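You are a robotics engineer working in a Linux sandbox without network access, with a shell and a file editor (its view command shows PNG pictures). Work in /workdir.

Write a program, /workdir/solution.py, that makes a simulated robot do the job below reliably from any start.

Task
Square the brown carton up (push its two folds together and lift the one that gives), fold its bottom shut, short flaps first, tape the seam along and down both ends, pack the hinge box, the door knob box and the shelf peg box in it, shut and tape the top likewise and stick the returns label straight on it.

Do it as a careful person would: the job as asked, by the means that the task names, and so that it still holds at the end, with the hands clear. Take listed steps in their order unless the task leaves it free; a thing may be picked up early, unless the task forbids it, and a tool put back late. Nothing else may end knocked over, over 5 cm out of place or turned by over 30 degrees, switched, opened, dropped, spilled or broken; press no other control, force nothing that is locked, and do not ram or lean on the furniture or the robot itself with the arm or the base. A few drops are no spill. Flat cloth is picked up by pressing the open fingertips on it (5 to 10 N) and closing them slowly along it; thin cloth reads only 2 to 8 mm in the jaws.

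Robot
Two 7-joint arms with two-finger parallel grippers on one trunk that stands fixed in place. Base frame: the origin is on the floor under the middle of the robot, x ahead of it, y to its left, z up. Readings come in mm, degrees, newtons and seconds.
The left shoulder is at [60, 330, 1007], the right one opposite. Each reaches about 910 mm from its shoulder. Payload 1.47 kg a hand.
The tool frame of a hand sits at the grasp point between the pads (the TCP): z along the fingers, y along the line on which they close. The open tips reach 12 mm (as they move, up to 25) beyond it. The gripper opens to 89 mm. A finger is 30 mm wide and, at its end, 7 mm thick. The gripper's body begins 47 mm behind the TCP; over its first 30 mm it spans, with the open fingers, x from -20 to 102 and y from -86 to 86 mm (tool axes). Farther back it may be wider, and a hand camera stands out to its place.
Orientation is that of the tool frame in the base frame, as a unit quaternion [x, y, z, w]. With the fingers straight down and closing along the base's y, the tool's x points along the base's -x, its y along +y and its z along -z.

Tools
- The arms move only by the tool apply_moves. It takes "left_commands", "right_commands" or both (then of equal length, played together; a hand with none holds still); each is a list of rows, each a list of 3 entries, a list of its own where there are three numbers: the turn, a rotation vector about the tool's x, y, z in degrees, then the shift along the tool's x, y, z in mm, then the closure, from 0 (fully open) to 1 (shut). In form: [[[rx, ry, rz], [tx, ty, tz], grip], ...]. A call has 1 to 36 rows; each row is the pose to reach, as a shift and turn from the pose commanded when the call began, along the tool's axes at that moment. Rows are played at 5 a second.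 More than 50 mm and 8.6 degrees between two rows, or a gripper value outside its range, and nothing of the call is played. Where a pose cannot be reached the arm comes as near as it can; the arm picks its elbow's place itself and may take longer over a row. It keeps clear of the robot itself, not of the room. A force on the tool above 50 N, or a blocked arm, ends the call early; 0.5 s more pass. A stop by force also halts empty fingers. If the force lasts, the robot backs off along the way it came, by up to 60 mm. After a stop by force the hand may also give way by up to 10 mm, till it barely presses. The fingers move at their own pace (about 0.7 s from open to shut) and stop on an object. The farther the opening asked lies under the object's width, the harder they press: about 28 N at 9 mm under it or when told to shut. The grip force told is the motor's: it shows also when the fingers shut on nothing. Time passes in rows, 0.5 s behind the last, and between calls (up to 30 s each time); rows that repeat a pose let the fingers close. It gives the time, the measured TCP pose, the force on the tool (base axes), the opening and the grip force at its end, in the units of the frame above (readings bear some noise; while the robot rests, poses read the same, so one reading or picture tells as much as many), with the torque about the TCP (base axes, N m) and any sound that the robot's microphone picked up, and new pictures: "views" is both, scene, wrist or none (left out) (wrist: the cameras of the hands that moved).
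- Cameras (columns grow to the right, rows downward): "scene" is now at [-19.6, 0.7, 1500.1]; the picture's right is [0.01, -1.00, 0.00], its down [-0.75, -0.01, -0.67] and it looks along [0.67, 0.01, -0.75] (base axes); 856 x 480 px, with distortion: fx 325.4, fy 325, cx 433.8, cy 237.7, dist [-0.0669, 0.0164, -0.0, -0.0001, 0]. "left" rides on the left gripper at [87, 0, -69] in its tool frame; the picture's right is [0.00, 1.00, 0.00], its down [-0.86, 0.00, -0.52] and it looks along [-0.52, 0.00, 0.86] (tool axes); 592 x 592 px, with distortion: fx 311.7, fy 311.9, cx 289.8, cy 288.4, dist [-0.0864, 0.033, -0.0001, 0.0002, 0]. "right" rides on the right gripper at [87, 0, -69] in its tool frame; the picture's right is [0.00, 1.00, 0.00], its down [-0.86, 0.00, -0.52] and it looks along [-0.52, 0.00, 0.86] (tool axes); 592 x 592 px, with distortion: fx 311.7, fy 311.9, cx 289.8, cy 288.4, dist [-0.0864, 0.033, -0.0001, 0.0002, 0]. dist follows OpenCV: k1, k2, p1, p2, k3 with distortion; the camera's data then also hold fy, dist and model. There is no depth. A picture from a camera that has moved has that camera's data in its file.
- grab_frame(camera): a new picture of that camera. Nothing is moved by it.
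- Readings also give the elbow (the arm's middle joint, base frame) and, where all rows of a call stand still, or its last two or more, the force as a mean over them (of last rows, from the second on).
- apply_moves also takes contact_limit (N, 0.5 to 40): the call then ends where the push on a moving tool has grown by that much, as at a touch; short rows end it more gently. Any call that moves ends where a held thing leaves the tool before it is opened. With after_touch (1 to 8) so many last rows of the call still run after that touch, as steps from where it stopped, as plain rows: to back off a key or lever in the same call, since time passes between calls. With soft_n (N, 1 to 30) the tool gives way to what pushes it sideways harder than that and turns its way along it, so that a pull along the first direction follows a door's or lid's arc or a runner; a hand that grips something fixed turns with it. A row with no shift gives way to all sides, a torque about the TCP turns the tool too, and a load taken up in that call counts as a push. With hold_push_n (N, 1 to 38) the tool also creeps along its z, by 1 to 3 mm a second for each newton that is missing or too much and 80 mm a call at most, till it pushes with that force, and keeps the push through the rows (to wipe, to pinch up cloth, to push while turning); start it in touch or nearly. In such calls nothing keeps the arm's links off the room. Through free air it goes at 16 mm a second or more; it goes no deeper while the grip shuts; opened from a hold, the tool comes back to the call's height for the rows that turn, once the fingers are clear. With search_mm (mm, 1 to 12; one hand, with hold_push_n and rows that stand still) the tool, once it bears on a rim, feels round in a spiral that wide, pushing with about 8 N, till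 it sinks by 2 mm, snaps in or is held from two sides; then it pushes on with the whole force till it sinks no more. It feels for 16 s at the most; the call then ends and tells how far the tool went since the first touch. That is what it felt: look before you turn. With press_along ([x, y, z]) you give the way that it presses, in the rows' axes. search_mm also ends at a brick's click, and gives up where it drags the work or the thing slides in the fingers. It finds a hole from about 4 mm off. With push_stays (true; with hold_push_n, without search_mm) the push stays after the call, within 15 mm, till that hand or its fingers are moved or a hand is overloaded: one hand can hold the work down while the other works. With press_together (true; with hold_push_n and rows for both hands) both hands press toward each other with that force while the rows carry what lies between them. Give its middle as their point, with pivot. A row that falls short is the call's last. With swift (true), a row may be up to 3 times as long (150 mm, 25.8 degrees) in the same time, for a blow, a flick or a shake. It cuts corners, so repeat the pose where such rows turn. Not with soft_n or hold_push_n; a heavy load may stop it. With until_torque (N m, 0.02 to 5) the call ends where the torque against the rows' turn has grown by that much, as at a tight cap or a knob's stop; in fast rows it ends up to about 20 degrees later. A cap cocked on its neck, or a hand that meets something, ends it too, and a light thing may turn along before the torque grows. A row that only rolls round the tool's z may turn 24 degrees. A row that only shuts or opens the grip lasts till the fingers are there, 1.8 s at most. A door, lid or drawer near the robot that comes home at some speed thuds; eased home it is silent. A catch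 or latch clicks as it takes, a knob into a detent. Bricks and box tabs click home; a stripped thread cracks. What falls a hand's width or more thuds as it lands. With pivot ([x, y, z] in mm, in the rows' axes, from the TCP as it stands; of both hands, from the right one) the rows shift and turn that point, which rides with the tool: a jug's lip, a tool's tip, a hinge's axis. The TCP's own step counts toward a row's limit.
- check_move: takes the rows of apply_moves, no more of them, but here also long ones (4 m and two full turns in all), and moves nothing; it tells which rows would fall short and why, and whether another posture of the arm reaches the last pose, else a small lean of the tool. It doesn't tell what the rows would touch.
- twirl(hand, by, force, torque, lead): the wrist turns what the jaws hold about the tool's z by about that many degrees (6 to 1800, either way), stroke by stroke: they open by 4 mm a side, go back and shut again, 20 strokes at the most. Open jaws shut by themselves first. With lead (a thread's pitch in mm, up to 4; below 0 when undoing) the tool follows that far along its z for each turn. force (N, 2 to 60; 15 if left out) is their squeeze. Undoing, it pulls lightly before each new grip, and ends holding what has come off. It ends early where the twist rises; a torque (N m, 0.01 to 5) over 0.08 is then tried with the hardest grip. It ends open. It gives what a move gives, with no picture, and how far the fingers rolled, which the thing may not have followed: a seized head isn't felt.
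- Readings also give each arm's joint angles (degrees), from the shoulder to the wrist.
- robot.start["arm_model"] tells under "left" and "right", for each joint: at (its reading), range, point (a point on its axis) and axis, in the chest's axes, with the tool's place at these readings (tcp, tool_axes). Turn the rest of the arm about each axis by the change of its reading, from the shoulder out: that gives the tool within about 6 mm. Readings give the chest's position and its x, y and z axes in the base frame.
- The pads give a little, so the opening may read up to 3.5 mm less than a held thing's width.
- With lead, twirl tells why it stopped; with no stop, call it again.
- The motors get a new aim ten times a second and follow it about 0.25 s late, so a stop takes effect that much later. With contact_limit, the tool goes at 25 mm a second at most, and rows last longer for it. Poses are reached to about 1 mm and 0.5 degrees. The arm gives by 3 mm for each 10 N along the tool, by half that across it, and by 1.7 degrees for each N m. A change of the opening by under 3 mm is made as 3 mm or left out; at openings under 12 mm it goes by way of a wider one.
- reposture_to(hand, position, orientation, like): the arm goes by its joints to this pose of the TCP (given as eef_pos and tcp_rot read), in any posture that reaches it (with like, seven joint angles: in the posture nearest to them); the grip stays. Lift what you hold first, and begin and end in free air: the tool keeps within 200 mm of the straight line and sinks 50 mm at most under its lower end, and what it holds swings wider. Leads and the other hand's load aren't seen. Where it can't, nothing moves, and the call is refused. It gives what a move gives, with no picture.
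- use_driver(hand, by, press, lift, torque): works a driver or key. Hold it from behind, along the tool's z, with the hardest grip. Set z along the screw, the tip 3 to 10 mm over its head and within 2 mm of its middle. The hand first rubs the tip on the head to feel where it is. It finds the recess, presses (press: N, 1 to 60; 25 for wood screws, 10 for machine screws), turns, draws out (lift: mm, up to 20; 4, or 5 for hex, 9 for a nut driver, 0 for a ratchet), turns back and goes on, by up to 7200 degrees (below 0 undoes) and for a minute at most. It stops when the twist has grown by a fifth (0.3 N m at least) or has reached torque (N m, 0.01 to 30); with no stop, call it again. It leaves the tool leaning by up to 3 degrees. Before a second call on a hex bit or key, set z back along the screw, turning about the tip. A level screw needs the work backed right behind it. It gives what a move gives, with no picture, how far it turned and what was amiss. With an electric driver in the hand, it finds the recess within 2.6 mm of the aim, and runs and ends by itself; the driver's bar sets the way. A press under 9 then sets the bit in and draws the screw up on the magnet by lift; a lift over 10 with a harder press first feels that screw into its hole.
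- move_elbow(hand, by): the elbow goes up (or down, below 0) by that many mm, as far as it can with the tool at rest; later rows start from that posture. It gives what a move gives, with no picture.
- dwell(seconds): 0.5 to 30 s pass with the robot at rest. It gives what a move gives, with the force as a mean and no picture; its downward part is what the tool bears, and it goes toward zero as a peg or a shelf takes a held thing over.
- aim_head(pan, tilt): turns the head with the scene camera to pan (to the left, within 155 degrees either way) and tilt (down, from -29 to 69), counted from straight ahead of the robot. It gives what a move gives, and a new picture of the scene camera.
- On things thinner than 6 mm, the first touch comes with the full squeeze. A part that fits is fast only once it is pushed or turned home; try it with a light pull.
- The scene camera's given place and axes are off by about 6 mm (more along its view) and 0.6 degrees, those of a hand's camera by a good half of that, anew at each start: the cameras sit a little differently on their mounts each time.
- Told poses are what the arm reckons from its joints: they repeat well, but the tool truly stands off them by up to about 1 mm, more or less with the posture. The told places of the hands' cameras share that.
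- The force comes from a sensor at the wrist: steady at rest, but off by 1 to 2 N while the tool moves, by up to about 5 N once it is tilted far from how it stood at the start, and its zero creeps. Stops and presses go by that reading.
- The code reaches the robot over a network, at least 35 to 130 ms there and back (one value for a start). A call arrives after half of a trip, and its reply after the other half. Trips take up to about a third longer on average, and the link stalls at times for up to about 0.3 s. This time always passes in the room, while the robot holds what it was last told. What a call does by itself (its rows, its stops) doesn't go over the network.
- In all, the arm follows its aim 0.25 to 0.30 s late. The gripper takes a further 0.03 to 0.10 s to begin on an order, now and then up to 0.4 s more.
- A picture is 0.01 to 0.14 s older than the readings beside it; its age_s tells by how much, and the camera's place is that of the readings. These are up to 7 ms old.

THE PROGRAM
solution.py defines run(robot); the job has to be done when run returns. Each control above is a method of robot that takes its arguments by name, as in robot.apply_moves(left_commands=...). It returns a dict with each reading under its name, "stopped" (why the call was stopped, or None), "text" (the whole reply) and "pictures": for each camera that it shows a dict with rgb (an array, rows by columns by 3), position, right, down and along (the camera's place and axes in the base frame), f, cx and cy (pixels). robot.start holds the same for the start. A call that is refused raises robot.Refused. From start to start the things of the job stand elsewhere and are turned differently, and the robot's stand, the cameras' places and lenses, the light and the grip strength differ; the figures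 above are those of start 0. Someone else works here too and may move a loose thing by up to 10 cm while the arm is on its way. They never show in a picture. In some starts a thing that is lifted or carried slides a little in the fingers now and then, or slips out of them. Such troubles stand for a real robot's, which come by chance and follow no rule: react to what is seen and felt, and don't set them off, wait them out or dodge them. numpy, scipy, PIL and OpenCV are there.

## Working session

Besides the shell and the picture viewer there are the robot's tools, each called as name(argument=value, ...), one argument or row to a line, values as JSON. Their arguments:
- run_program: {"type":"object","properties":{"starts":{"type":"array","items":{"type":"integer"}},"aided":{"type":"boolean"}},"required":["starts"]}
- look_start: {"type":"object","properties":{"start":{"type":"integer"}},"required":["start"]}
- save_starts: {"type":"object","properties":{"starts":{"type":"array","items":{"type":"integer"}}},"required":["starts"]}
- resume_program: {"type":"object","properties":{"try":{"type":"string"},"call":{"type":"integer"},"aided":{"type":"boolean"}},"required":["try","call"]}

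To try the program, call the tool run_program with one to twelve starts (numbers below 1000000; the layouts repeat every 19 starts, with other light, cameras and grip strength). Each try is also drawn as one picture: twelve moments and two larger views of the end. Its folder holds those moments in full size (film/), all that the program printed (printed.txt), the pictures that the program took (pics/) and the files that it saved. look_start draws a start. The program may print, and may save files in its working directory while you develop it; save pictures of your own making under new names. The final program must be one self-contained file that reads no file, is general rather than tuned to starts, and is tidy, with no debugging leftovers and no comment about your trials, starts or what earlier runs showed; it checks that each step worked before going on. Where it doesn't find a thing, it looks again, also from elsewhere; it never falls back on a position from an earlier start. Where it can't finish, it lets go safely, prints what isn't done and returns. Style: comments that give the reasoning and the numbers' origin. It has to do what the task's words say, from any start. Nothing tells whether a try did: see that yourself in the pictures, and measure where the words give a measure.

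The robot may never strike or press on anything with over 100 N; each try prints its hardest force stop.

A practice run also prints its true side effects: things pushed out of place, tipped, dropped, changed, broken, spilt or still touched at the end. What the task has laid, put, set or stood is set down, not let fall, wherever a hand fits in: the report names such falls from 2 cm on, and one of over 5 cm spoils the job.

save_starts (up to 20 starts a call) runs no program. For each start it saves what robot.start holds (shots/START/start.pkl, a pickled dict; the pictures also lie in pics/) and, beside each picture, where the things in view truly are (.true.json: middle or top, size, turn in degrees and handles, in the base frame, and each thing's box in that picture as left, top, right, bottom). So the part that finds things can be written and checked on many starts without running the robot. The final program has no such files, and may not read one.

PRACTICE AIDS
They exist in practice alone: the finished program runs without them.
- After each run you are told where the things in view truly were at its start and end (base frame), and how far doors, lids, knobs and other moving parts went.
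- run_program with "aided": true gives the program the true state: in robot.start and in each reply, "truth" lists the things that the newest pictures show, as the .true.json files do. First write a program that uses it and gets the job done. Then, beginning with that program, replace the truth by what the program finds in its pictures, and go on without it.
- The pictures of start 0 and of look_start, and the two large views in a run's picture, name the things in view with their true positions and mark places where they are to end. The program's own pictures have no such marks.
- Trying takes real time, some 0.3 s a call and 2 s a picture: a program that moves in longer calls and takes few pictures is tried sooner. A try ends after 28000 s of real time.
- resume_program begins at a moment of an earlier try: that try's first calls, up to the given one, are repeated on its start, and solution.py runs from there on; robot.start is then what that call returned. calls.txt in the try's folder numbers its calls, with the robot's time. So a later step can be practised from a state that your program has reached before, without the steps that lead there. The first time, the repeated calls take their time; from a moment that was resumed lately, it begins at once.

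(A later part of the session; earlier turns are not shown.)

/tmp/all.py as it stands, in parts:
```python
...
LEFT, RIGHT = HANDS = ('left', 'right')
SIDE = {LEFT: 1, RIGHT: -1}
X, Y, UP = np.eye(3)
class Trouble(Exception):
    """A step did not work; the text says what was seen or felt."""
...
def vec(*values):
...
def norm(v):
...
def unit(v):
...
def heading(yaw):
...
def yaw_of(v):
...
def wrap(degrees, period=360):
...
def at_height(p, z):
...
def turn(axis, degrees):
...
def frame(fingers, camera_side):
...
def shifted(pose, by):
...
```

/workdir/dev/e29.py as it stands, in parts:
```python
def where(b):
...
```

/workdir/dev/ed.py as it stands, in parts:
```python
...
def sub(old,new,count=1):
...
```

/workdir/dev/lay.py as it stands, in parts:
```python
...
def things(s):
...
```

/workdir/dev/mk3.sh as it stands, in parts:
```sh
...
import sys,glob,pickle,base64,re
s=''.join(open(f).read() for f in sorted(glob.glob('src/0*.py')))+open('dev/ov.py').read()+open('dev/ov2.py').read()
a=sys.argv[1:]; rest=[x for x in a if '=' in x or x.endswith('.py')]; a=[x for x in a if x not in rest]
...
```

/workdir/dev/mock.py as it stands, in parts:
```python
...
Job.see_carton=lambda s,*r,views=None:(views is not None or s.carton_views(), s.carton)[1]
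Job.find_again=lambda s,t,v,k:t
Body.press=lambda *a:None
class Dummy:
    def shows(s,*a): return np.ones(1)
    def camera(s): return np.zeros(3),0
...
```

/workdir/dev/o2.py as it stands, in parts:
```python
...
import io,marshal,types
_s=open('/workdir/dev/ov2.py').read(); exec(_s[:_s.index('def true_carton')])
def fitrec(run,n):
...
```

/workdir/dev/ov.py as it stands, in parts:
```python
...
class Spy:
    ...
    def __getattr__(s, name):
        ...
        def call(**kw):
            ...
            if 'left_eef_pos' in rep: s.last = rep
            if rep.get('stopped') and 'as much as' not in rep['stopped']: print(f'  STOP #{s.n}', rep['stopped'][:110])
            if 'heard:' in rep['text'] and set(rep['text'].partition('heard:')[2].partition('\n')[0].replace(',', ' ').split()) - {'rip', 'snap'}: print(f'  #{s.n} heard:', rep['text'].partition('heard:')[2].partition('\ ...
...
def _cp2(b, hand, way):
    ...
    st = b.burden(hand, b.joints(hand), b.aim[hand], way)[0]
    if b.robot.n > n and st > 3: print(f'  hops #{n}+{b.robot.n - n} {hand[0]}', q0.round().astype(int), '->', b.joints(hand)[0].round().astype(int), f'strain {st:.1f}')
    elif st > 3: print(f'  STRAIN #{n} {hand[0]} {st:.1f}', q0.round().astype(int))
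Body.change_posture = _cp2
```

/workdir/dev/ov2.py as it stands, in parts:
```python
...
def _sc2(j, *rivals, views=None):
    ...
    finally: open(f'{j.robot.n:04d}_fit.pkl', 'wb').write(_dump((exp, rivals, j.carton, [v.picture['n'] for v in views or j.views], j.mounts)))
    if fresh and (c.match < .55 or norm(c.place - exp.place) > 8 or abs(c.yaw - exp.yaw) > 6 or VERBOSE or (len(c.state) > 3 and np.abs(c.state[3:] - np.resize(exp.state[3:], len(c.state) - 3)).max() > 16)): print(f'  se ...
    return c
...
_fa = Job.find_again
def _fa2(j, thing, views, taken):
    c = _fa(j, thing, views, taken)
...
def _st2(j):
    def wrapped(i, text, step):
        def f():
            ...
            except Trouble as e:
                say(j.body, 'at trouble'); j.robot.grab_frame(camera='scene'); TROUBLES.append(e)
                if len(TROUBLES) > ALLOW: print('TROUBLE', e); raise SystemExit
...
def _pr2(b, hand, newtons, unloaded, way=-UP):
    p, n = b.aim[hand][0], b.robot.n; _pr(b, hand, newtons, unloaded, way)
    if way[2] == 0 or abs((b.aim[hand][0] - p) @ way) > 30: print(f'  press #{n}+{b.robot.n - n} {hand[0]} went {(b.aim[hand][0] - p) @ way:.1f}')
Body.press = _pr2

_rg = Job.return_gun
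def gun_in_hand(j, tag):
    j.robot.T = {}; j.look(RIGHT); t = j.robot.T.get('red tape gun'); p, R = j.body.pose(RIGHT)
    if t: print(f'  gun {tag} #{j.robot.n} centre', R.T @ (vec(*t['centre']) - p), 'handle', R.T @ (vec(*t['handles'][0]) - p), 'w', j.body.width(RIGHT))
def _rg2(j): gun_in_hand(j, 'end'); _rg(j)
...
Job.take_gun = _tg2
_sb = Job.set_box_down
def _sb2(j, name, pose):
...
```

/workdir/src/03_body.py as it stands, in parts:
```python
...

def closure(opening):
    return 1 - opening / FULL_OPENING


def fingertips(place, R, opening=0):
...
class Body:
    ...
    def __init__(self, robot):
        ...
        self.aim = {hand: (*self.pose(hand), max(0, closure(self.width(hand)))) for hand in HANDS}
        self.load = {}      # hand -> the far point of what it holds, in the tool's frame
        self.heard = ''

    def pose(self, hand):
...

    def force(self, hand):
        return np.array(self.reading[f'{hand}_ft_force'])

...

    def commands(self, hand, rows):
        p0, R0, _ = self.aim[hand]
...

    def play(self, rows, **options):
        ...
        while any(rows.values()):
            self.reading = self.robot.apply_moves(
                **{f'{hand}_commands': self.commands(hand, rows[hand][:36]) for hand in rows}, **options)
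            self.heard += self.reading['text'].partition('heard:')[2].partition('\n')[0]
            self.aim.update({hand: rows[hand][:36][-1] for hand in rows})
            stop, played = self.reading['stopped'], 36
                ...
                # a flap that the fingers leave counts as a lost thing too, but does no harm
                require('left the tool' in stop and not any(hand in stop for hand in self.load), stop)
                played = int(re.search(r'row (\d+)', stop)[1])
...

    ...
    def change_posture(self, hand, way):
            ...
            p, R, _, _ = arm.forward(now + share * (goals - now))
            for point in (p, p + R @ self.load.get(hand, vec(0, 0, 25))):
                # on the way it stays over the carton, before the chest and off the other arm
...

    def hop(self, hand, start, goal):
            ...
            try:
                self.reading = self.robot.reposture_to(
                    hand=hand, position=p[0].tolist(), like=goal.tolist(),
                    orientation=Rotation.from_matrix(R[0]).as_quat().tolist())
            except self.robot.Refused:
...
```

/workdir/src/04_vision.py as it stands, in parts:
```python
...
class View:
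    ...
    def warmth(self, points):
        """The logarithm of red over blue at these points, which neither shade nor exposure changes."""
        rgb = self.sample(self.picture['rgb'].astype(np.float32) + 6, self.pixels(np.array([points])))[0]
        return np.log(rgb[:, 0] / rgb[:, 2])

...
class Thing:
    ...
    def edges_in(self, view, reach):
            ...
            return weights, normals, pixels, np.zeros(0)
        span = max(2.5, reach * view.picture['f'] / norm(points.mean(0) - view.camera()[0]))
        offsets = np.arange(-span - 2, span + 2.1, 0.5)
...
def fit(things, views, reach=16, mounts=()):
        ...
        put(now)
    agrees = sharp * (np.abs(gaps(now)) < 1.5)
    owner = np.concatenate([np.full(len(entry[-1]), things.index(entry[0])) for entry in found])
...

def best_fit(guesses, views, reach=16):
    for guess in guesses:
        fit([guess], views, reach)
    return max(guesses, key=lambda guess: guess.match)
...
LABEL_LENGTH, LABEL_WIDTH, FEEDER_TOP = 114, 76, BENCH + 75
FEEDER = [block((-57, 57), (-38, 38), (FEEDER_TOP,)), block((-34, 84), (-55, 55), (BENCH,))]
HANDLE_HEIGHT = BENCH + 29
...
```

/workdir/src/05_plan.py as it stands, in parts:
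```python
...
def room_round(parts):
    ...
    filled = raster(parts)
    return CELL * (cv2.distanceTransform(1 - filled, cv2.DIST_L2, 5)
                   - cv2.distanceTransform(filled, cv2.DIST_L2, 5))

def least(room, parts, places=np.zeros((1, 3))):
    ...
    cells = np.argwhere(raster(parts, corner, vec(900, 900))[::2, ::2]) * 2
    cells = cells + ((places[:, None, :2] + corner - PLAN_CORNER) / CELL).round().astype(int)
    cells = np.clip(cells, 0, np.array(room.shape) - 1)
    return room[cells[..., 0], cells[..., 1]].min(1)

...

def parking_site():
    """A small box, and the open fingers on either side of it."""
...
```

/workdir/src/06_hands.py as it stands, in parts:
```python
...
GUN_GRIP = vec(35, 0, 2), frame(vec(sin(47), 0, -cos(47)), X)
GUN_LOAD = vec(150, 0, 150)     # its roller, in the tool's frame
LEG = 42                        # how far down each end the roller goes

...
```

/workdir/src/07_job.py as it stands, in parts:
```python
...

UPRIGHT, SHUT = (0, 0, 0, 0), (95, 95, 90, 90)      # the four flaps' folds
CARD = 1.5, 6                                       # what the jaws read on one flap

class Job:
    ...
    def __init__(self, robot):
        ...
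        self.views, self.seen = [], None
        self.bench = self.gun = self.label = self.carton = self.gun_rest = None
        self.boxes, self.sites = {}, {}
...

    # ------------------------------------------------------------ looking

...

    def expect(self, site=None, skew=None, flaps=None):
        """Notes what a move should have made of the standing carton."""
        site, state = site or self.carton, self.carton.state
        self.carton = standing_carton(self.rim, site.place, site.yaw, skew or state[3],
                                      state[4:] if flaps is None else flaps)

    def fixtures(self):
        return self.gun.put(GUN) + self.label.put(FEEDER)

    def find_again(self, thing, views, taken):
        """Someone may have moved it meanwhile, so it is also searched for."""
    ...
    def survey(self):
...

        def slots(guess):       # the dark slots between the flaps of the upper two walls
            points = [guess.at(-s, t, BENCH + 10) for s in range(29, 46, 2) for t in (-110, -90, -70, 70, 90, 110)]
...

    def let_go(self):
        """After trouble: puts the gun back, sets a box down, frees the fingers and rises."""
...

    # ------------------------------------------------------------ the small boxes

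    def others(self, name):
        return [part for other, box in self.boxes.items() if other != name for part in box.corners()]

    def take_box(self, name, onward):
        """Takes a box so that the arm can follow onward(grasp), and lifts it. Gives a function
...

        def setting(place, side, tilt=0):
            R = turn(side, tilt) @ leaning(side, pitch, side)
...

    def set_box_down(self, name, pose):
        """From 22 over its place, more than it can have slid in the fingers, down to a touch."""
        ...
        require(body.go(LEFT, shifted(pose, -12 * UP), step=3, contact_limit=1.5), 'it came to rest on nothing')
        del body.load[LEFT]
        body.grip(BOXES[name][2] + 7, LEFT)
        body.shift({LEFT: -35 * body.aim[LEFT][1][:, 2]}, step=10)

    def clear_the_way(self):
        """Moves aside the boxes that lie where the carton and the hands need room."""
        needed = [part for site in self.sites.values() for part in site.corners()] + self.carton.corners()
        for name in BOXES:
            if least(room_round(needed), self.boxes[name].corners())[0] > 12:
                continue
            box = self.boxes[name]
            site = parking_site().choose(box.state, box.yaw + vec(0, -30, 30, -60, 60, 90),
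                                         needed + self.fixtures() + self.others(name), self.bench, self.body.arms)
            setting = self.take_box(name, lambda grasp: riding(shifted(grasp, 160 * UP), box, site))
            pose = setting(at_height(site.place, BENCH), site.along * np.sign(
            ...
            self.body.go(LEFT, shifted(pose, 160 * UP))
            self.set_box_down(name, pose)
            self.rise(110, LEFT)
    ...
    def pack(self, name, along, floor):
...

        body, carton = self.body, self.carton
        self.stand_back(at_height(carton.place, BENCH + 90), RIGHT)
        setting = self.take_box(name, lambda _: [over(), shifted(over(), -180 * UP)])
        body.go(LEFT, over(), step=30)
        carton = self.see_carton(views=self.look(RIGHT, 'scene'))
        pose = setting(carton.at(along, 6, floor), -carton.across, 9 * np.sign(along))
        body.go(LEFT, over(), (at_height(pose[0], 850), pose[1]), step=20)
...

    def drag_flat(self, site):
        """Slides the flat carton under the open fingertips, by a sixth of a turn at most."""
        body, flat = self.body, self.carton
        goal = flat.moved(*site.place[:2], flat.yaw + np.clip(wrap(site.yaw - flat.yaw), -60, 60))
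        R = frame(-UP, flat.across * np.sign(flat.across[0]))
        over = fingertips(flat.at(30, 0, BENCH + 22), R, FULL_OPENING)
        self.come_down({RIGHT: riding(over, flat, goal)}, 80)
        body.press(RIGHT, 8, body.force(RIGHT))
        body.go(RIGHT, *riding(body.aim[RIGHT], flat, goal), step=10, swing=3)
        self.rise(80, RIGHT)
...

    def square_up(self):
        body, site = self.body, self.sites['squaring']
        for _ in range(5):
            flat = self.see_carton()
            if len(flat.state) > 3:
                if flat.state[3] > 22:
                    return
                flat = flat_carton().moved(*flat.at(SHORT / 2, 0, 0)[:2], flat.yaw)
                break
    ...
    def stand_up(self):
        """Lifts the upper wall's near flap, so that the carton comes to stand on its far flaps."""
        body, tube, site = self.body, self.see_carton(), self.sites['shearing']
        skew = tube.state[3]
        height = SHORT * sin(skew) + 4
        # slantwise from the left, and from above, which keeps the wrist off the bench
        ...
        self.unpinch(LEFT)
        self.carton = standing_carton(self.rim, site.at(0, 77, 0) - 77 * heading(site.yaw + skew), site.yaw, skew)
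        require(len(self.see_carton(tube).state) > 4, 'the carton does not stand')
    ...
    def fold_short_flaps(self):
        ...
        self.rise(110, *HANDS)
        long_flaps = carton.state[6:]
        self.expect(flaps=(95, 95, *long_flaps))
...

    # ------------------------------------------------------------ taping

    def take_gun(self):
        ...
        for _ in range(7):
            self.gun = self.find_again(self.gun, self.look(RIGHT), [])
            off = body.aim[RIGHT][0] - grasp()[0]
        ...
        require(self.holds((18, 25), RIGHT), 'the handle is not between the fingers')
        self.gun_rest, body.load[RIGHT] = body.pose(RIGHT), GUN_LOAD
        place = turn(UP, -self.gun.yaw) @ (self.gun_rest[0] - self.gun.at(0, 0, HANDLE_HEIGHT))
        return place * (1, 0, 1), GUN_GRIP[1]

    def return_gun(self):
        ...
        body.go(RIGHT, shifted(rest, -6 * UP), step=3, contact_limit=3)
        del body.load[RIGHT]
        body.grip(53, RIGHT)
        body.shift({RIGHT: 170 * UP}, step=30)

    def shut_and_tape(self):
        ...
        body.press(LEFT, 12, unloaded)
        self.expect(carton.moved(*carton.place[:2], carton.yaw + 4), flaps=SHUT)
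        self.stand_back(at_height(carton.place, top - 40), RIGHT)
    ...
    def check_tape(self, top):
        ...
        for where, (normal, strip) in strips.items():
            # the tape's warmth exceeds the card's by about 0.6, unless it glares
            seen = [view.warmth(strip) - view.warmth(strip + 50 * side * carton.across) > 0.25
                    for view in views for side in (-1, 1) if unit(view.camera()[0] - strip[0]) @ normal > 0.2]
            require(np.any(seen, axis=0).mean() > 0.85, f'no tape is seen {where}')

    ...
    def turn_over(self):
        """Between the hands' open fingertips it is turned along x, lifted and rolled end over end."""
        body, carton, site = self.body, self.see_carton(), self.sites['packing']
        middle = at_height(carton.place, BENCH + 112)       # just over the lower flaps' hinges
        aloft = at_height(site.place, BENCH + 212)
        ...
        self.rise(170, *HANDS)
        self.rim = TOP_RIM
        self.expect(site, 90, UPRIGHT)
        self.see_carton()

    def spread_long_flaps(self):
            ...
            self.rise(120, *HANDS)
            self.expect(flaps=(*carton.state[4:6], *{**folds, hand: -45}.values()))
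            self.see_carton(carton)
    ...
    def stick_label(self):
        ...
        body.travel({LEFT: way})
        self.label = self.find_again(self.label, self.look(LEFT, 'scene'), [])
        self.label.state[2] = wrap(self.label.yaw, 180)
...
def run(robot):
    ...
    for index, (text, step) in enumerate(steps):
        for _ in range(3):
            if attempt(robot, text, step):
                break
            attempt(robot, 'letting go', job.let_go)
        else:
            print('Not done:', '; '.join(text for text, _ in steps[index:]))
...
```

View /workdir/v/a.png

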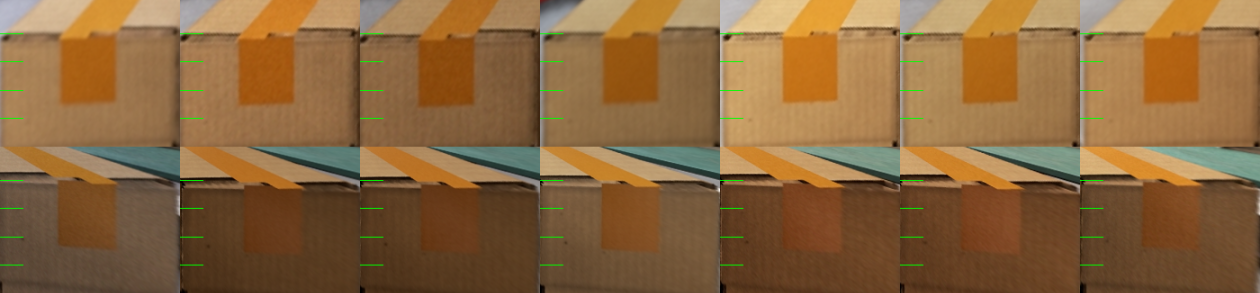

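```bash
cd /workdir; python3 - <<'P'
exec(open('/workdir/dev/ed.py').read())
# --- body: loads
sub("""        self.load = {}      # hand -> the far point of what it holds, in the tool's frame
        self.heard = ''
""","""        self.load = {}      # hand -> the width of what it carries
""")
sub('''    def commands(self, hand, rows):''','''    def note(self, reading):
        """Takes in a reply. Jaws that have closed on by some mm have lost their load."""
        self.reading = reading
        for hand, width in self.load.items():
            if self.width(hand) < width - 3:
                del self.load[hand]
                raise Trouble(f'the {hand} hand lost what it carried')

    def commands(self, hand, rows):''')
cut("""            self.reading = self.robot.apply_moves(""","""            self.aim.update(""","""            commands = {f'{hand}_commands': self.commands(hand, rows[hand][:36]) for hand in rows}
            self.note(self.robot.apply_moves(**commands, **options))
""")
sub("require('left the tool' in stop and not any(hand in stop for hand in self.load), stop)","require('left the tool' in stop, stop)")
sub("for point in (p, p + R @ self.load.get(hand, vec(0, 0, 25))):","for point in (p, p + R @ (GUN_NOSE if hand in self.load else vec(0, 0, 25))):")
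sub("""                self.reading = self.robot.reposture_to(
                    hand=hand, position=p[0].tolist(), like=goal.tolist(),
                    orientation=Rotation.from_matrix(R[0]).as_quat().tolist())""","""                self.note(self.robot.reposture_to(
                    hand=hand, position=p[0].tolist(), like=goal.tolist(),
                    orientation=Rotation.from_matrix(R[0]).as_quat().tolist()))""")
sub("GUN_LOAD = vec(150, 0, 150)     # its roller, in the tool's frame\n","")
sub("\n\n\ndef closure(opening):","\nGUN_NOSE = vec(150, 0, 150)     # in the tool's frame; only the gun is ever carried to a porch\n\n\ndef closure(opening):")
# --- vision
cut('''        rgb = self.sample(self.picture['rgb'].astype(np.float32) + 6, self.pixels(np.array([points])))[0]''','''\n\nPLAN_CORNER''','''        pixels = self.pixels(np.array([points]))
        rgb = self.sample(self.picture['rgb'].astype(np.float32), pixels)[0] + 6
        return np.where(self.inside(pixels)[0], np.log(rgb[:, 0] / rgb[:, 2]), np.nan)

    def scale(self, place):
        """Pixels for each mm at a place."""
        return self.picture['f'] / norm(place - self.camera()[0])
''')
sub("span = max(2.5, reach * view.picture['f'] / norm(points.mean(0) - view.camera()[0]))","span = max(2.5, reach * view.scale(points.mean(0)))")
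cut('''    agrees = sharp * (np.abs(gaps(now)) < 1.5)''','''\n\ndef best_fit''','''    gap = np.split(np.abs(gaps(now)), np.cumsum([len(entry[-1]) for entry in found]))
    for thing in things:        # an edge agrees within 1.5 pixels or 1.2 mm
        agrees = np.concatenate([entry[-1] * (off < max(1.5, 1.2 * entry[1].scale(thing.at(0, 0, BENCH))))
                                 for entry, off in zip(found, gap) if entry[0] is thing])
        thing.match = agrees.sum() / max(20, len(agrees))
''')
sub("block((-34, 84), (-55, 55), (BENCH,))]","block((-34, 84), (-55, 55), (BENCH + 30,))]")
# --- plan
sub('''def parking_site():''','''def hand_room(grasp, parts):
    """The least distance of the fingers, the knuckles and the body from what stands as high as they."""
    place, R, grip = grasp
    half = (1 - grip) * FULL_OPENING / 2
    hand = Thing(None, [], (*place[:2], yaw_of(R[:, 0])), ())
    return min(least(room_round([part for part in parts if part[:, 2].max() > place[2] + height]),
                     hand.put([patch(along, (-across, across))]))[0]
               for along, across, height in (((-16, 16), half + 14, -22), ((-18, 18), 50 + 0.8 * half, 20),
                                             ((-25, 105), 45, 50)))


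def parking_site():''')
# --- job
cut('''        self.bench = self.gun = self.label''','''    # ------------------------------------------------------------ looking''','''        self.bench = self.gun = self.label = self.carton = None
        self.gun_home = self.gun_rest = None
        self.boxes, self.sites = {}, {}

    @property
    def rim(self):
        """The height of the standing carton's upper hinges."""
        return self.carton.corners()[0][:, 2].max()

''')
cut('''    def expect(self''','''    def fixtures''','''    def expect(self, *flaps):
        """Notes the folds that a move should have given the standing carton's flaps."""
        self.carton = self.carton.moved(*self.carton.state[:4], *flaps)

''')
cut('''    def find_again(self''','''        def slots(guess)''','''    def locate(self, thing, views, taken):
        """Someone may have moved it meanwhile, so it is also searched for."""
        return best_fit([thing.moved(*thing.state), search(thing, views, self.bench, taken)], views, 10)

    def find_again(self, thing, views, taken=()):
        found = self.locate(thing, views, taken)
        require(found.match > 0.3, 'a thing is not seen where it lay, nor near by')
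        return found

    def overviews(self):
        """Gives ever more pictures of the whole bench, from above and from the head."""
        views = []
        for ahead, aside in ((530, 0), (600, 110), (470, -80)):
            ways = {hand: [] for hand in HANDS}
            for hand, way in ways.items():
                for roll in (0, 50, -50):
                    place = vec(ahead, -115 + SIDE[hand] * (265 + aside), 1190) + 60 * heading(roll)
                    way.append((*camera_pose(place, place - UP + 0.1 * heading(roll), heading(roll)), 0))
            self.body.travel(ways)
            for poses in zip(*ways.values()):
                self.body.move({hand: [pose] for hand, pose in zip(HANDS, poses)})
                views += self.look(*HANDS)
            self.stand_back(vec(620, -150, BENCH), *HANDS)
            views += self.look('scene')
            yield views

    def take_stock(self):
        """Finds the loose things anew, after trouble that may have scattered them."""
        for views in self.overviews():
            gun, *boxes = things = [self.locate(self.gun, views, [])] + [
                self.locate(box, views, self.fixtures()) for box in self.boxes.values()]
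            if gun.match > 0.3:
                self.gun = gun
            self.boxes.update({name: box for name, box in zip(self.boxes, boxes) if box.match > 0.25})
            if min(thing.match for thing in things) > 0.35:
                break

    def survey(self):
        """Finds everything from above, and fits the cameras' mounts by what they all see."""
        self.robot.aim_head(pan=-12, tilt=50)
        mounts = [(self.mounts[hand], vec(2.5, 2.5, 2.5, 0.25, 0.25, 0.25)) for hand in HANDS]
        mounts.append((self.mounts['scene'], vec(4, 4, 7, 0.5, 0.5, 0.5)))
        for views in self.overviews():
            self.bench, taken, things = bench_top(views), [], []
            for thing in (tape_gun(), flat_carton(), label_sheet(FEEDER_TOP), *map(small_box, BOXES)):
                things.append(search(thing, views, self.bench, taken))
                taken += things[-1].corners() if taken else things[-1].put(GUN)
            fit(things, views, 12, mounts)
            if min(thing.match for thing in things) > 0.4:
                break
        require(min(thing.match for thing in things) > 0.3, 'not all things are seen')
        self.gun, flat, self.label, *boxes = things
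        self.boxes = dict(zip(BOXES, boxes))
        self.label.state[2] = wrap(self.label.yaw, 180)     # its free end is towards the robot

''')
cut('''    def let_go(self):''','''    # ------------------------------------------------------------ the small boxes''','''    def drag(self, hand, thing, goal, over, newtons):
        """Slides a thing to a goal under the fingertips, which start from a pose over it."""
        body = self.body
        self.come_down({hand: riding(over, thing, goal)}, 100)
        body.press(hand, newtons, body.force(hand))
        body.go(hand, *riding(body.aim[hand], thing, goal), step=10, swing=3)
        self.rise(100, hand)

    def let_go(self):
        """After trouble: sets a box down, frees the fingers, rises and puts the gun back."""
        body, self.seen = self.body, None
        body.settle(*HANDS)
        if LEFT in body.load:
            body.shift({LEFT: (BENCH - body.aim[LEFT][0][2]) * UP}, step=5, contact_limit=2)
            del body.load[LEFT]
        for hand in HANDS:
            if hand not in body.load:
                body.grip(min(FULL_OPENING, body.width(hand) + 16), hand)
            self.rise(np.clip(1030 + 100 * (hand in body.load) - body.aim[hand][0][2], 0, 200), hand)
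        if RIGHT in body.load:
            self.stand_back(at_height(self.carton.place, BENCH + 90), LEFT)
            self.return_gun()

''')
cut('''    def take_box(self''','''        def setting(place''','''    def grasps(self, name, sides):
        """For each side of the camera the grasp with the most room, and that room."""
        box, found = self.boxes[name], []
        parts = self.fixtures() + self.others(name) + self.carton.corners()
        for side in sides:
            grasps = [self.body.arms[LEFT].within_reach(box_grasp(box, name, side, along))
                      for along in (0, -7, 7, -14, 14)]
            found.append(max([(grasp, min(8, hand_room(grasp, parts))) for grasp in grasps],
                             key=lambda pair: pair[1]))
        return found

    def free_place(self, name, twists, needed=()):
        box, parts = self.boxes[name], self.fixtures() + self.others(name) + self.carton.corners()
        return parking_site().choose(box.state, box.yaw + vec(*twists), parts + list(needed),
                                     self.bench, self.body.arms)

    def reach_for_box(self, name, onward):
        """Brings the fingers down beside a box, such that the arm can follow onward(grasp).
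        Gives the grasp, or None if the box had to be slid free first or has moved meanwhile."""
        body, box = self.body, self.boxes[name]
        grasps = [pair for pair in self.grasps(name, (box.along, -box.along)) if pitch_of(pair[0][1]) > 3]
        enough = min(0, max(room for _, room in grasps))
        way = body.easiest(LEFT, [[shifted(grasp, 170 * UP), grasp, shifted(grasp, 210 * UP), *onward(grasp)]
                                  for grasp, room in grasps if room >= enough])
        body.travel({LEFT: way})
        for height in (55, 0, None):
            self.boxes[name] = self.find_again(self.boxes[name], self.look(LEFT), self.fixtures())
            (grasp, _), = self.grasps(name, [way[0][1][:, 0]])
            if height is None or not is_at(self.boxes[name], box, 20, 12):
                break
            site = self.free_place(name, [0]) if enough < 0 else box
            if not is_at(site, box, 15, 1):
                over = fingertips(self.boxes[name].at(0, 0, BENCH + BOXES[name][3] + 20), grasp[1], 16)
                self.drag(LEFT, self.boxes[name], site, over, 4)
                self.boxes[name] = box.moved(*site.state)
                return None
            body.go(LEFT, shifted(grasp, max(height, 22) * UP), step=25)
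            body.go(LEFT, shifted(grasp, height * UP), step=15, contact_limit=4)
        if norm(body.pose(LEFT)[0] - grasp[0]) < 8:
            return grasp
        self.rise(np.clip(900 - body.aim[LEFT][0][2], 0, 150), LEFT)
        return None

    def take_box(self, name, onward):
        """Lifts a box. Gives a function for the tool's pose that has it stand at a place."""
        body = self.body
        grasp = next(filter(None, (self.reach_for_box(name, onward) for _ in range(4))), None)
        require(grasp, 'the fingers found no way down beside it')
        for width in BOXES[name][2:]:       # after a fall it may lie on its side
            body.grip(width - 6, LEFT)      # light enough for a card box
            if self.holds((width - 4, width + 3), LEFT):
                body.load[LEFT] = body.width(LEFT)
                break
        require(LEFT in body.load, 'it is not between the fingers')
        place, R = body.pose(LEFT)
        side, pitch = unit(np.cross(UP, R[:, 1])), pitch_of(R)
        foot = leaning(side, pitch, side).T @ (at_height(self.boxes[name].place, BENCH) - place) * (1, 0, 1)
        away = unit(self.boxes[name].place - self.label.place)       # from under the label's free end
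        body.go(LEFT, shifted(grasp[:2], 10 * UP), shifted(grasp[:2], 30 * UP + 15 * away), step=10)
        self.rise(180, LEFT)

''')
sub("def set_box_down(self, name, pose):","def set_box_down(self, pose):")
sub("""        del body.load[LEFT]
        body.grip(BOXES[name][2] + 7, LEFT)
""","""        body.grip(body.load.pop(LEFT) + 8, LEFT)
""")
sub("self.set_box_down(name, pose)","self.set_box_down(pose)",2)
sub(" for part in site.corners()] + self.carton.corners()"," for part in site.corners()]")
cut('''            box = self.boxes[name]
            site = parking_site()''','''            setting = self.take_box(name, lambda grasp''','''            box, site = self.boxes[name], self.free_place(name, (0, -30, 30, -60, 60, 90), needed)
''')
sub("if least(room_round(needed), self.boxes[name].corners())[0] > 12:","if least(room_round(needed + self.carton.corners()), self.boxes[name].corners())[0] > 12:")
sub('''        body, carton = self.body, self.carton
        self.stand_back(at_height(carton.place, BENCH + 90), RIGHT)
''','''        body, carton = self.body, self.carton
        if least(room_round(carton.corners()[:1]), self.boxes[name].corners())[0] < -20:
            del self.boxes[name]
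            return print(f'The {name} lies in the carton already.')
        self.stand_back(at_height(carton.place, BENCH + 90), RIGHT)
''')
cut('''    def drag_flat(self''','''    def square_up''','''    def drag_flat(self, site):
        """Slides the flat carton under the open fingertips, by a sixth of a turn at most."""
        flat = self.carton
        goal = flat.moved(*site.place[:2], flat.yaw + np.clip(wrap(site.yaw - flat.yaw), -60, 60))
        R = frame(-UP, flat.across * np.sign(flat.across[0]))
        self.drag(RIGHT, flat, goal, fingertips(flat.at(30, 0, BENCH + 22), R, FULL_OPENING), 8)
        self.carton = goal

''')
sub('''        body, tube, site = self.body, self.see_carton(), self.sites['shearing']
        skew = tube.state[3]
''','''        body, site, skew = self.body, self.sites['shearing'], self.carton.state[3]
        standing = standing_carton(BOTTOM_RIM, site.at(0, 77, 0) - 77 * heading(site.yaw + skew), site.yaw, skew)
        tube = self.see_carton(standing)
        if len(tube.state) > 4:
            return
        skew = tube.state[3]
''')
sub("self.carton = standing_carton(self.rim, site.at(0, 77, 0) - 77 * heading(site.yaw + skew), site.yaw, skew)","self.carton = standing")
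cut('''        long_flaps = carton.state[6:]''','''    # ------------------------------------------------------------ taping''','''        self.expect(95, 95)
        views = self.carton_views() + self.from_above(carton.place, self.rim + 300)
        carton = self.see_carton(views=views)
        for end in (-112, 112):     # from above, a flap that still stood would hide the bench beyond it
            blade = [carton.at(end, t, self.rim + z) for t in range(-50, 51, 10) for z in (45, 55, 65)]
            if views[-1].shows('card', blade).mean() > 0.75:
                self.expect(0, 0)
                raise Trouble('a short flap still stands')

''')
sub("self.gun = self.find_again(self.gun, self.look(RIGHT), [])","self.gun = self.find_again(self.gun, self.look(RIGHT))")
sub("self.look(LEFT, 'scene'), [])","self.look(LEFT, 'scene'))")
sub('''        self.gun_rest, body.load[RIGHT] = body.pose(RIGHT), GUN_LOAD
        place = turn(UP, -self.gun.yaw) @ (self.gun_rest[0] - self.gun.at(0, 0, HANDLE_HEIGHT))
''','''        body.load[RIGHT] = body.width(RIGHT)
        self.gun_home = self.gun_home or self.gun       # also after a fall it goes back to its place
        self.gun_rest = riding(body.pose(RIGHT), self.gun, self.gun_home)[-1]
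        place = turn(UP, -self.gun.yaw) @ (body.pose(RIGHT)[0] - self.gun.at(0, 0, HANDLE_HEIGHT))
''')
sub('''        del body.load[RIGHT]
''','''        del body.load[RIGHT]
        self.gun, self.gun_home = self.gun_home, None
''')
sub("self.expect(carton.moved(*carton.place[:2], carton.yaw + 4), flaps=SHUT)","self.carton = carton.moved(*carton.place[:2], carton.yaw + 4, carton.state[3], *SHUT)")
sub("""            # the tape's warmth exceeds the card's by about 0.6, unless it glares
""","""            # the tape's warmth exceeds the card's by 0.2 in the shade and by 1 in the light
""")
sub("50 * side * carton.across) > 0.25","45 * side * carton.across) > 0.1")
sub("np.any(seen, axis=0).mean() > 0.85","np.any(seen, axis=0).mean() > 0.7")
sub('''        body, carton, site = self.body, self.see_carton(), self.sites['packing']
''','''        body, site = self.body, self.sites['packing']
        turned = standing_carton(TOP_RIM, site.place, site.yaw)
        carton = self.see_carton(turned)
        if self.rim < BOTTOM_RIM - 1:
            return
''')
sub('''        self.rim = TOP_RIM
        self.expect(site, 90, UPRIGHT)
        self.see_carton()
''','''        self.carton = turned
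        self.see_carton(carton.moved(*site.state))
        require(self.rim < BOTTOM_RIM - 1, 'the carton has not turned over')
''')
sub("self.expect(flaps=(*carton.state[4:6], *{**folds, hand: -45}.values()))","self.expect(*carton.state[4:6], *{**folds, hand: -45}.values())")
sub("UPRIGHT, SHUT = (0, 0, 0, 0), (95, 95, 90, 90)      # the four flaps' folds","SHUT = 95, 95, 90, 90       # the four flaps' folds")
sub("CARD = 1.5, 6                                       # what","CARD = 1.5, 6               # what")
sub("""        for _ in range(3):
            if attempt(robot, text, step):
                break
            attempt(robot, 'letting go', job.let_go)
""","""        for _ in range(5):
            if attempt(robot, text, step):
                break
            if attempt(robot, 'letting go', job.let_go) and job.sites:
                attempt(robot, 'looking round', job.take_stock)
""")
s=open('dev/ov2.py').read()
s=s.replace("def _fa2(j, thing, views, taken):","def _fa2(j, thing, views, taken=()):")
s=s[:s.index("_sb = Job.set_box_down")]
s=s.replace("""    if t: print(f'  gun {tag} #{j.robot.n} centre', R.T @ (vec(*t['centre']) - p), 'handle', R.T @ (vec(*t['handles'][0]) - p), 'w', j.body.width(RIGHT))""","""    if t:
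        g = np.r_[R.T @ (vec(*t['centre']) - p), R.T @ (vec(*t['handles'][0]) - p)]
        if tag == 'taken': G[0] = g
        elif G and norm(g - G[0]) > 5: print(f'  gun {tag} #{j.robot.n} slid', g - G[0])""").replace("_rg = Job.return_gun","_rg = Job.return_gun; G = {}")
s=s.replace("    if way[2] == 0 or abs((b.aim[hand][0] - p) @ way) > 30:","    if (way[2] == 0 and not 7 < (b.aim[hand][0] - p) @ way < 17) or abs((b.aim[hand][0] - p) @ way) > 30:")
s+='''_dr = Job.drag
def _dr2(j, hand, thing, goal, over, n): print(f'  drag #{j.robot.n} {thing.colours[0]} {thing.state[:3].round()}->{goal.state[:3].round()}'); _dr(j, hand, thing, goal, over, n)
Job.drag = _dr2
_ts = Job.take_stock
def _ts2(j): _ts(j); print(f'  stock #{j.robot.n}', *[f'{t.state.round().astype(int)}{t.match:.2f}' for t in (j.gun, *j.boxes.values())])
Job.take_stock = _ts2
'''
s=s.replace("norm(c.place - exp.place) > 8 ","norm(c.place - exp.place) > 16 ")
s=s.replace("say(j.body, 'at trouble'); j.robot","print(f'  trouble #{j.robot.n}', j.body.pose(LEFT)[0].round(), j.body.pose(RIGHT)[0].round(), end=' '); j.robot")
open('dev/ov2.py','w').write(s)
s=open('dev/ov.py').read()
s=s.replace("and st > 3: print","and st > 6: print").replace("elif st > 3","elif st > 6").replace("rep['stopped'][:110]","rep['stopped'][:64]")
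open('dev/ov.py','w').write(s)
s=open('dev/mock.py').read()
s=s.replace("Job.find_again=lambda s,t,v,k:t","Job.find_again=lambda s,t,v,k=():t\nJob.holds=lambda *a:True\n_dr=Job.drag\nJob.drag=lambda s,h,t,g,*a:(t.colours[0]!='card' and print('  drag',t.colours[0],t.state.round(),g.state.round()),_dr(s,h,t,g,*a))").replace("def shows(s,*a): return np.ones(1)","def shows(s,*a): return np.ones(1)*.5")
open('dev/mock.py','w').write(s)
P
dev/M 4
```

```text
<string>:12: RuntimeWarning: overflow encountered in multiply
0 sticking the label on l 6.1 in@stick_label+32 p=[516 -147 858] q=[68 36 -12 102 98 -10 13] plan 2.7 hops 4
1 squaring the carton up l 4.4 low@square_up+26 p=[653 -171 735] q=[9 92 64 43 -22 48 -167] plan 3.8 hops 4
 drag red [669. 206. -176.] [657. 254. -176.]
 drag green [711. 107. -20.] [699. 131. -20.]
3 shutting and taping the top l 6.8 in@shut_and_tape+5 p=[581 -115 858] q=[-101 -54 123 83 54 55 169] plan 9.0 hops 2
3 shutting and taping the top r 4.4 sing@shut_and_tape+43 p=[562 -105 1012] q=[36 -3 1 133 79 -12 64] plan 2.9 hops 0
5 packing the shelf peg box TROUBLE l miss@pack+11 p=[602 -106 960] q=[-112 -73 85 60 94 101 175] plan 1112.5 hops 4
 drag green [642. 78. -42.] [606. 102. -42.]
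7 packing the door knob box l 13.4 miss@reach_for_box+8 p=[633 86 933] q=[-11 56 68 65 -50 93 -175] plan 31.3 hops 2
<string>:12: RuntimeWarning: overflow encountered in multiply
 drag blue [647. 110. -74.] [611. 110. -74.]
 drag blue [534. 31. -88.] [510. 67. -88.]
```

```bash
cd /workdir; python3 - <<'P'
exec(open('/workdir/dev/ed.py').read())
sub("""    return CELL * (cv2.distanceTransform(1 - filled, cv2.DIST_L2, 5)
                   - cv2.distanceTransform(filled, cv2.DIST_L2, 5))""","""    outside, inside = (cv2.distanceTransform(image, cv2.DIST_L2, 5) for image in (1 - filled, filled))
    return CELL * (np.minimum(outside, 999) - inside)""")
sub('''    def force(self, hand):''','''    def roll(self, hand, pose):
        """How far the camera's side is turned from outward; the wrist's range ends near 180."""
        return wrap(yaw_of(pose[1][:, 0]) - yaw_of(self.outward(hand, pose[0])))

    def force(self, hand):''')
cut('''    def grasps(self''','''    def take_box(self''','''    def hindrances(self, name):
        others = [part for other, box in self.boxes.items() if other != name for part in box.corners()]
        return others + self.fixtures() + self.carton.corners()

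    def roomiest(self, name, poses):
        """The first of the poses that leaves the left hand 8 of room, else the best one."""
        poses = map(self.body.arms[LEFT].within_reach, poses)
        return max(poses, key=lambda pose: min(8, hand_room(pose, self.hindrances(name))))

    def grasp_for(self, name, side):
        return self.roomiest(name, [box_grasp(self.boxes[name], name, side, along)
                                    for along in (0, -7, 7, -14, 14)])

    def free_place(self, name, twists, needed=()):
        box = self.boxes[name]
        return parking_site().choose(box.state, box.yaw + vec(*twists), [*self.hindrances(name), *needed],
                                     self.bench, self.body.arms)

    def slide_free(self, name, site):
        box = self.boxes[name]
        sides = [turn(UP, roll) @ self.body.outward(LEFT, box.place) for roll in (0, -60, 60, -120, 120)]
        over = self.roomiest(name, [
            fingertips(box.at(0, 0, BENCH + BOXES[name][3] + 20), leaning(side, 6, side), 16) for side in sides])
        self.drag(LEFT, box, site, over, 4)
        self.boxes[name] = box.moved(*site.state)

    def reach_for_box(self, name, onward):
        """Brings the fingers down beside a box, such that the arm can follow onward(grasp).
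        Gives the grasp, or None if the box had to be slid free first or has moved meanwhile."""
        body, box = self.body, self.boxes[name]
        grasps = [grasp for grasp in (self.grasp_for(name, box.along), self.grasp_for(name, -box.along))
                  if pitch_of(grasp[1]) > 3 and abs(body.roll(LEFT, grasp)) < 150]
        roomy = [grasp for grasp in grasps if hand_room(grasp, self.hindrances(name)) >= 0]
        way = body.easiest(LEFT, [[shifted(grasp, 170 * UP), grasp, shifted(grasp, 210 * UP), *onward(grasp)]
                                  for grasp in roomy or grasps])
        body.travel({LEFT: way})
        for height in (55, 0, None):
            self.boxes[name] = self.find_again(self.boxes[name], self.look(LEFT), self.fixtures())
            grasp = self.grasp_for(name, way[0][1][:, 0])
            if height is None or not is_at(self.boxes[name], box, 20, 12):
                break
            site = box if roomy else self.free_place(name, [0])
            if not is_at(site, box, 15, 12):
                return self.slide_free(name, site)
            body.go(LEFT, shifted(grasp, max(height, 22) * UP), step=25)
            body.go(LEFT, shifted(grasp, height * UP), step=15, contact_limit=4)
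        if norm(body.pose(LEFT)[0] - grasp[0]) < 8:
            return grasp
        return self.rise(np.clip(900 - body.aim[LEFT][0][2], 0, 150), LEFT)

''')
cut('''    def others(self''','''    def hindrances''','')
sub('''        body, carton = self.body, self.carton
        if least(''','''        def way_over(start):    # half way the hand is half turned, the way round that the wrist allows
            half = turn(UP, (body.roll(LEFT, over()) - body.roll(LEFT, start)) / 2)
            return [(at_height((start[0] + over()[0]) / 2, 965), half @ start[1]), over()]

        body, carton = self.body, self.carton
        if least(''')
sub("lambda _: [over(), shifted(over(), -180 * UP)])","lambda grasp: [*way_over(grasp), shifted(over(), -180 * UP)])")
sub("body.go(LEFT, over(), step=30)","body.go(LEFT, *way_over(body.aim[LEFT]), step=30)")
P
dev/M 4; dev/mk3.sh ALLOW=5
```

```text
0 sticking the label on l 6.1 in@stick_label+32 p=[516 -147 858] q=[68 36 -12 102 98 -10 13] plan 2.7 hops 4
1 squaring the carton up l 4.4 low@square_up+26 p=[653 -171 735] q=[9 92 64 43 -22 48 -167] plan 3.8 hops 4
 drag red [669. 206. -176.] [657. 254. -176.]
 drag green [711. 107. -20.] [699. 131. -20.]
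3 shutting and taping the top l 6.8 in@shut_and_tape+5 p=[581 -115 858] q=[-101 -54 123 83 54 55 169] plan 9.0 hops 2
3 shutting and taping the top r 4.4 sing@shut_and_tape+43 p=[562 -105 1012] q=[36 -3 1 133 79 -12 64] plan 2.9 hops 0
 drag green [642. 78. -42.] [606. 102. -42.]
 drag blue [647. 110. -74.] [611. 110. -74.]
 drag blue [534. 31. -88.] [510. 67. -88.]
```

```bash
cd /workdir && ls && wc -l src/*.py solution.py && cat dev/mk3.sh && cat dev/L && ls runs | tail -20
```

```text
__pycache__
dev
pics
runs
shots
solution.py
src
start0
v
   102 src/01_core.py
    85 src/02_arm.py
   203 src/03_body.py
   338 src/04_vision.py
    94 src/05_plan.py
   130 src/06_hands.py
   710 src/07_job.py
  1805 solution.py
  3467 total
#!/bin/bash
# mk3.sh [run callno] [LAST=n] [extra.py] : whole program with overlay, optionally resuming
cd /workdir; python3 - "$@" <<'P'
import sys,glob,pickle,base64,re
s=''.join(open(f).read() for f in sorted(glob.glob('src/0*.py')))+open('dev/ov.py').read()+open('dev/ov2.py').read()
a=sys.argv[1:]; rest=[x for x in a if '=' in x or x.endswith('.py')]; a=[x for x in a if x not in rest]
if a:
    d=glob.glob(f'runs/{a[0]}*')[0]; n=int(d.split('start')[1].split('_')[0])
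    s+='from numpy import array\nMODEL='+repr(pickle.load(open(f'shots/{n%19}/start.pkl','rb'))['arm_model'])+'\n'
    s+='RESUME='+repr(base64.b64encode(open(f'{d}/state_{a[1]}.pkl','rb').read()))+'\n'; print(d)
for x in rest: s+=(open('dev/'+x).read() if x.endswith('.py') else x+'\n')
open('solution.py','w').write(s); compile(s,'s','exec')
P
#!/bin/bash
# L [n newest runs] [grep -v pattern]
cd /workdir; for d in $(ls -d runs/* | tail -${1:-1}); do echo "== $d"; grep -vE "${2:-hops}" $d/log.txt | sed 's/  */ /g;s/\[ /[/g' | cut -c1-${3:-200}; done
049_start0
050_start0
051_start0
052_start0
053_start0
054_start0
055_start0
056_start0
057_start0
058_start0
059_start0
060_start0
061_start0
061_start1
062_start1
062_start2
062_start3
062_start4
062_start5
062_start8
```

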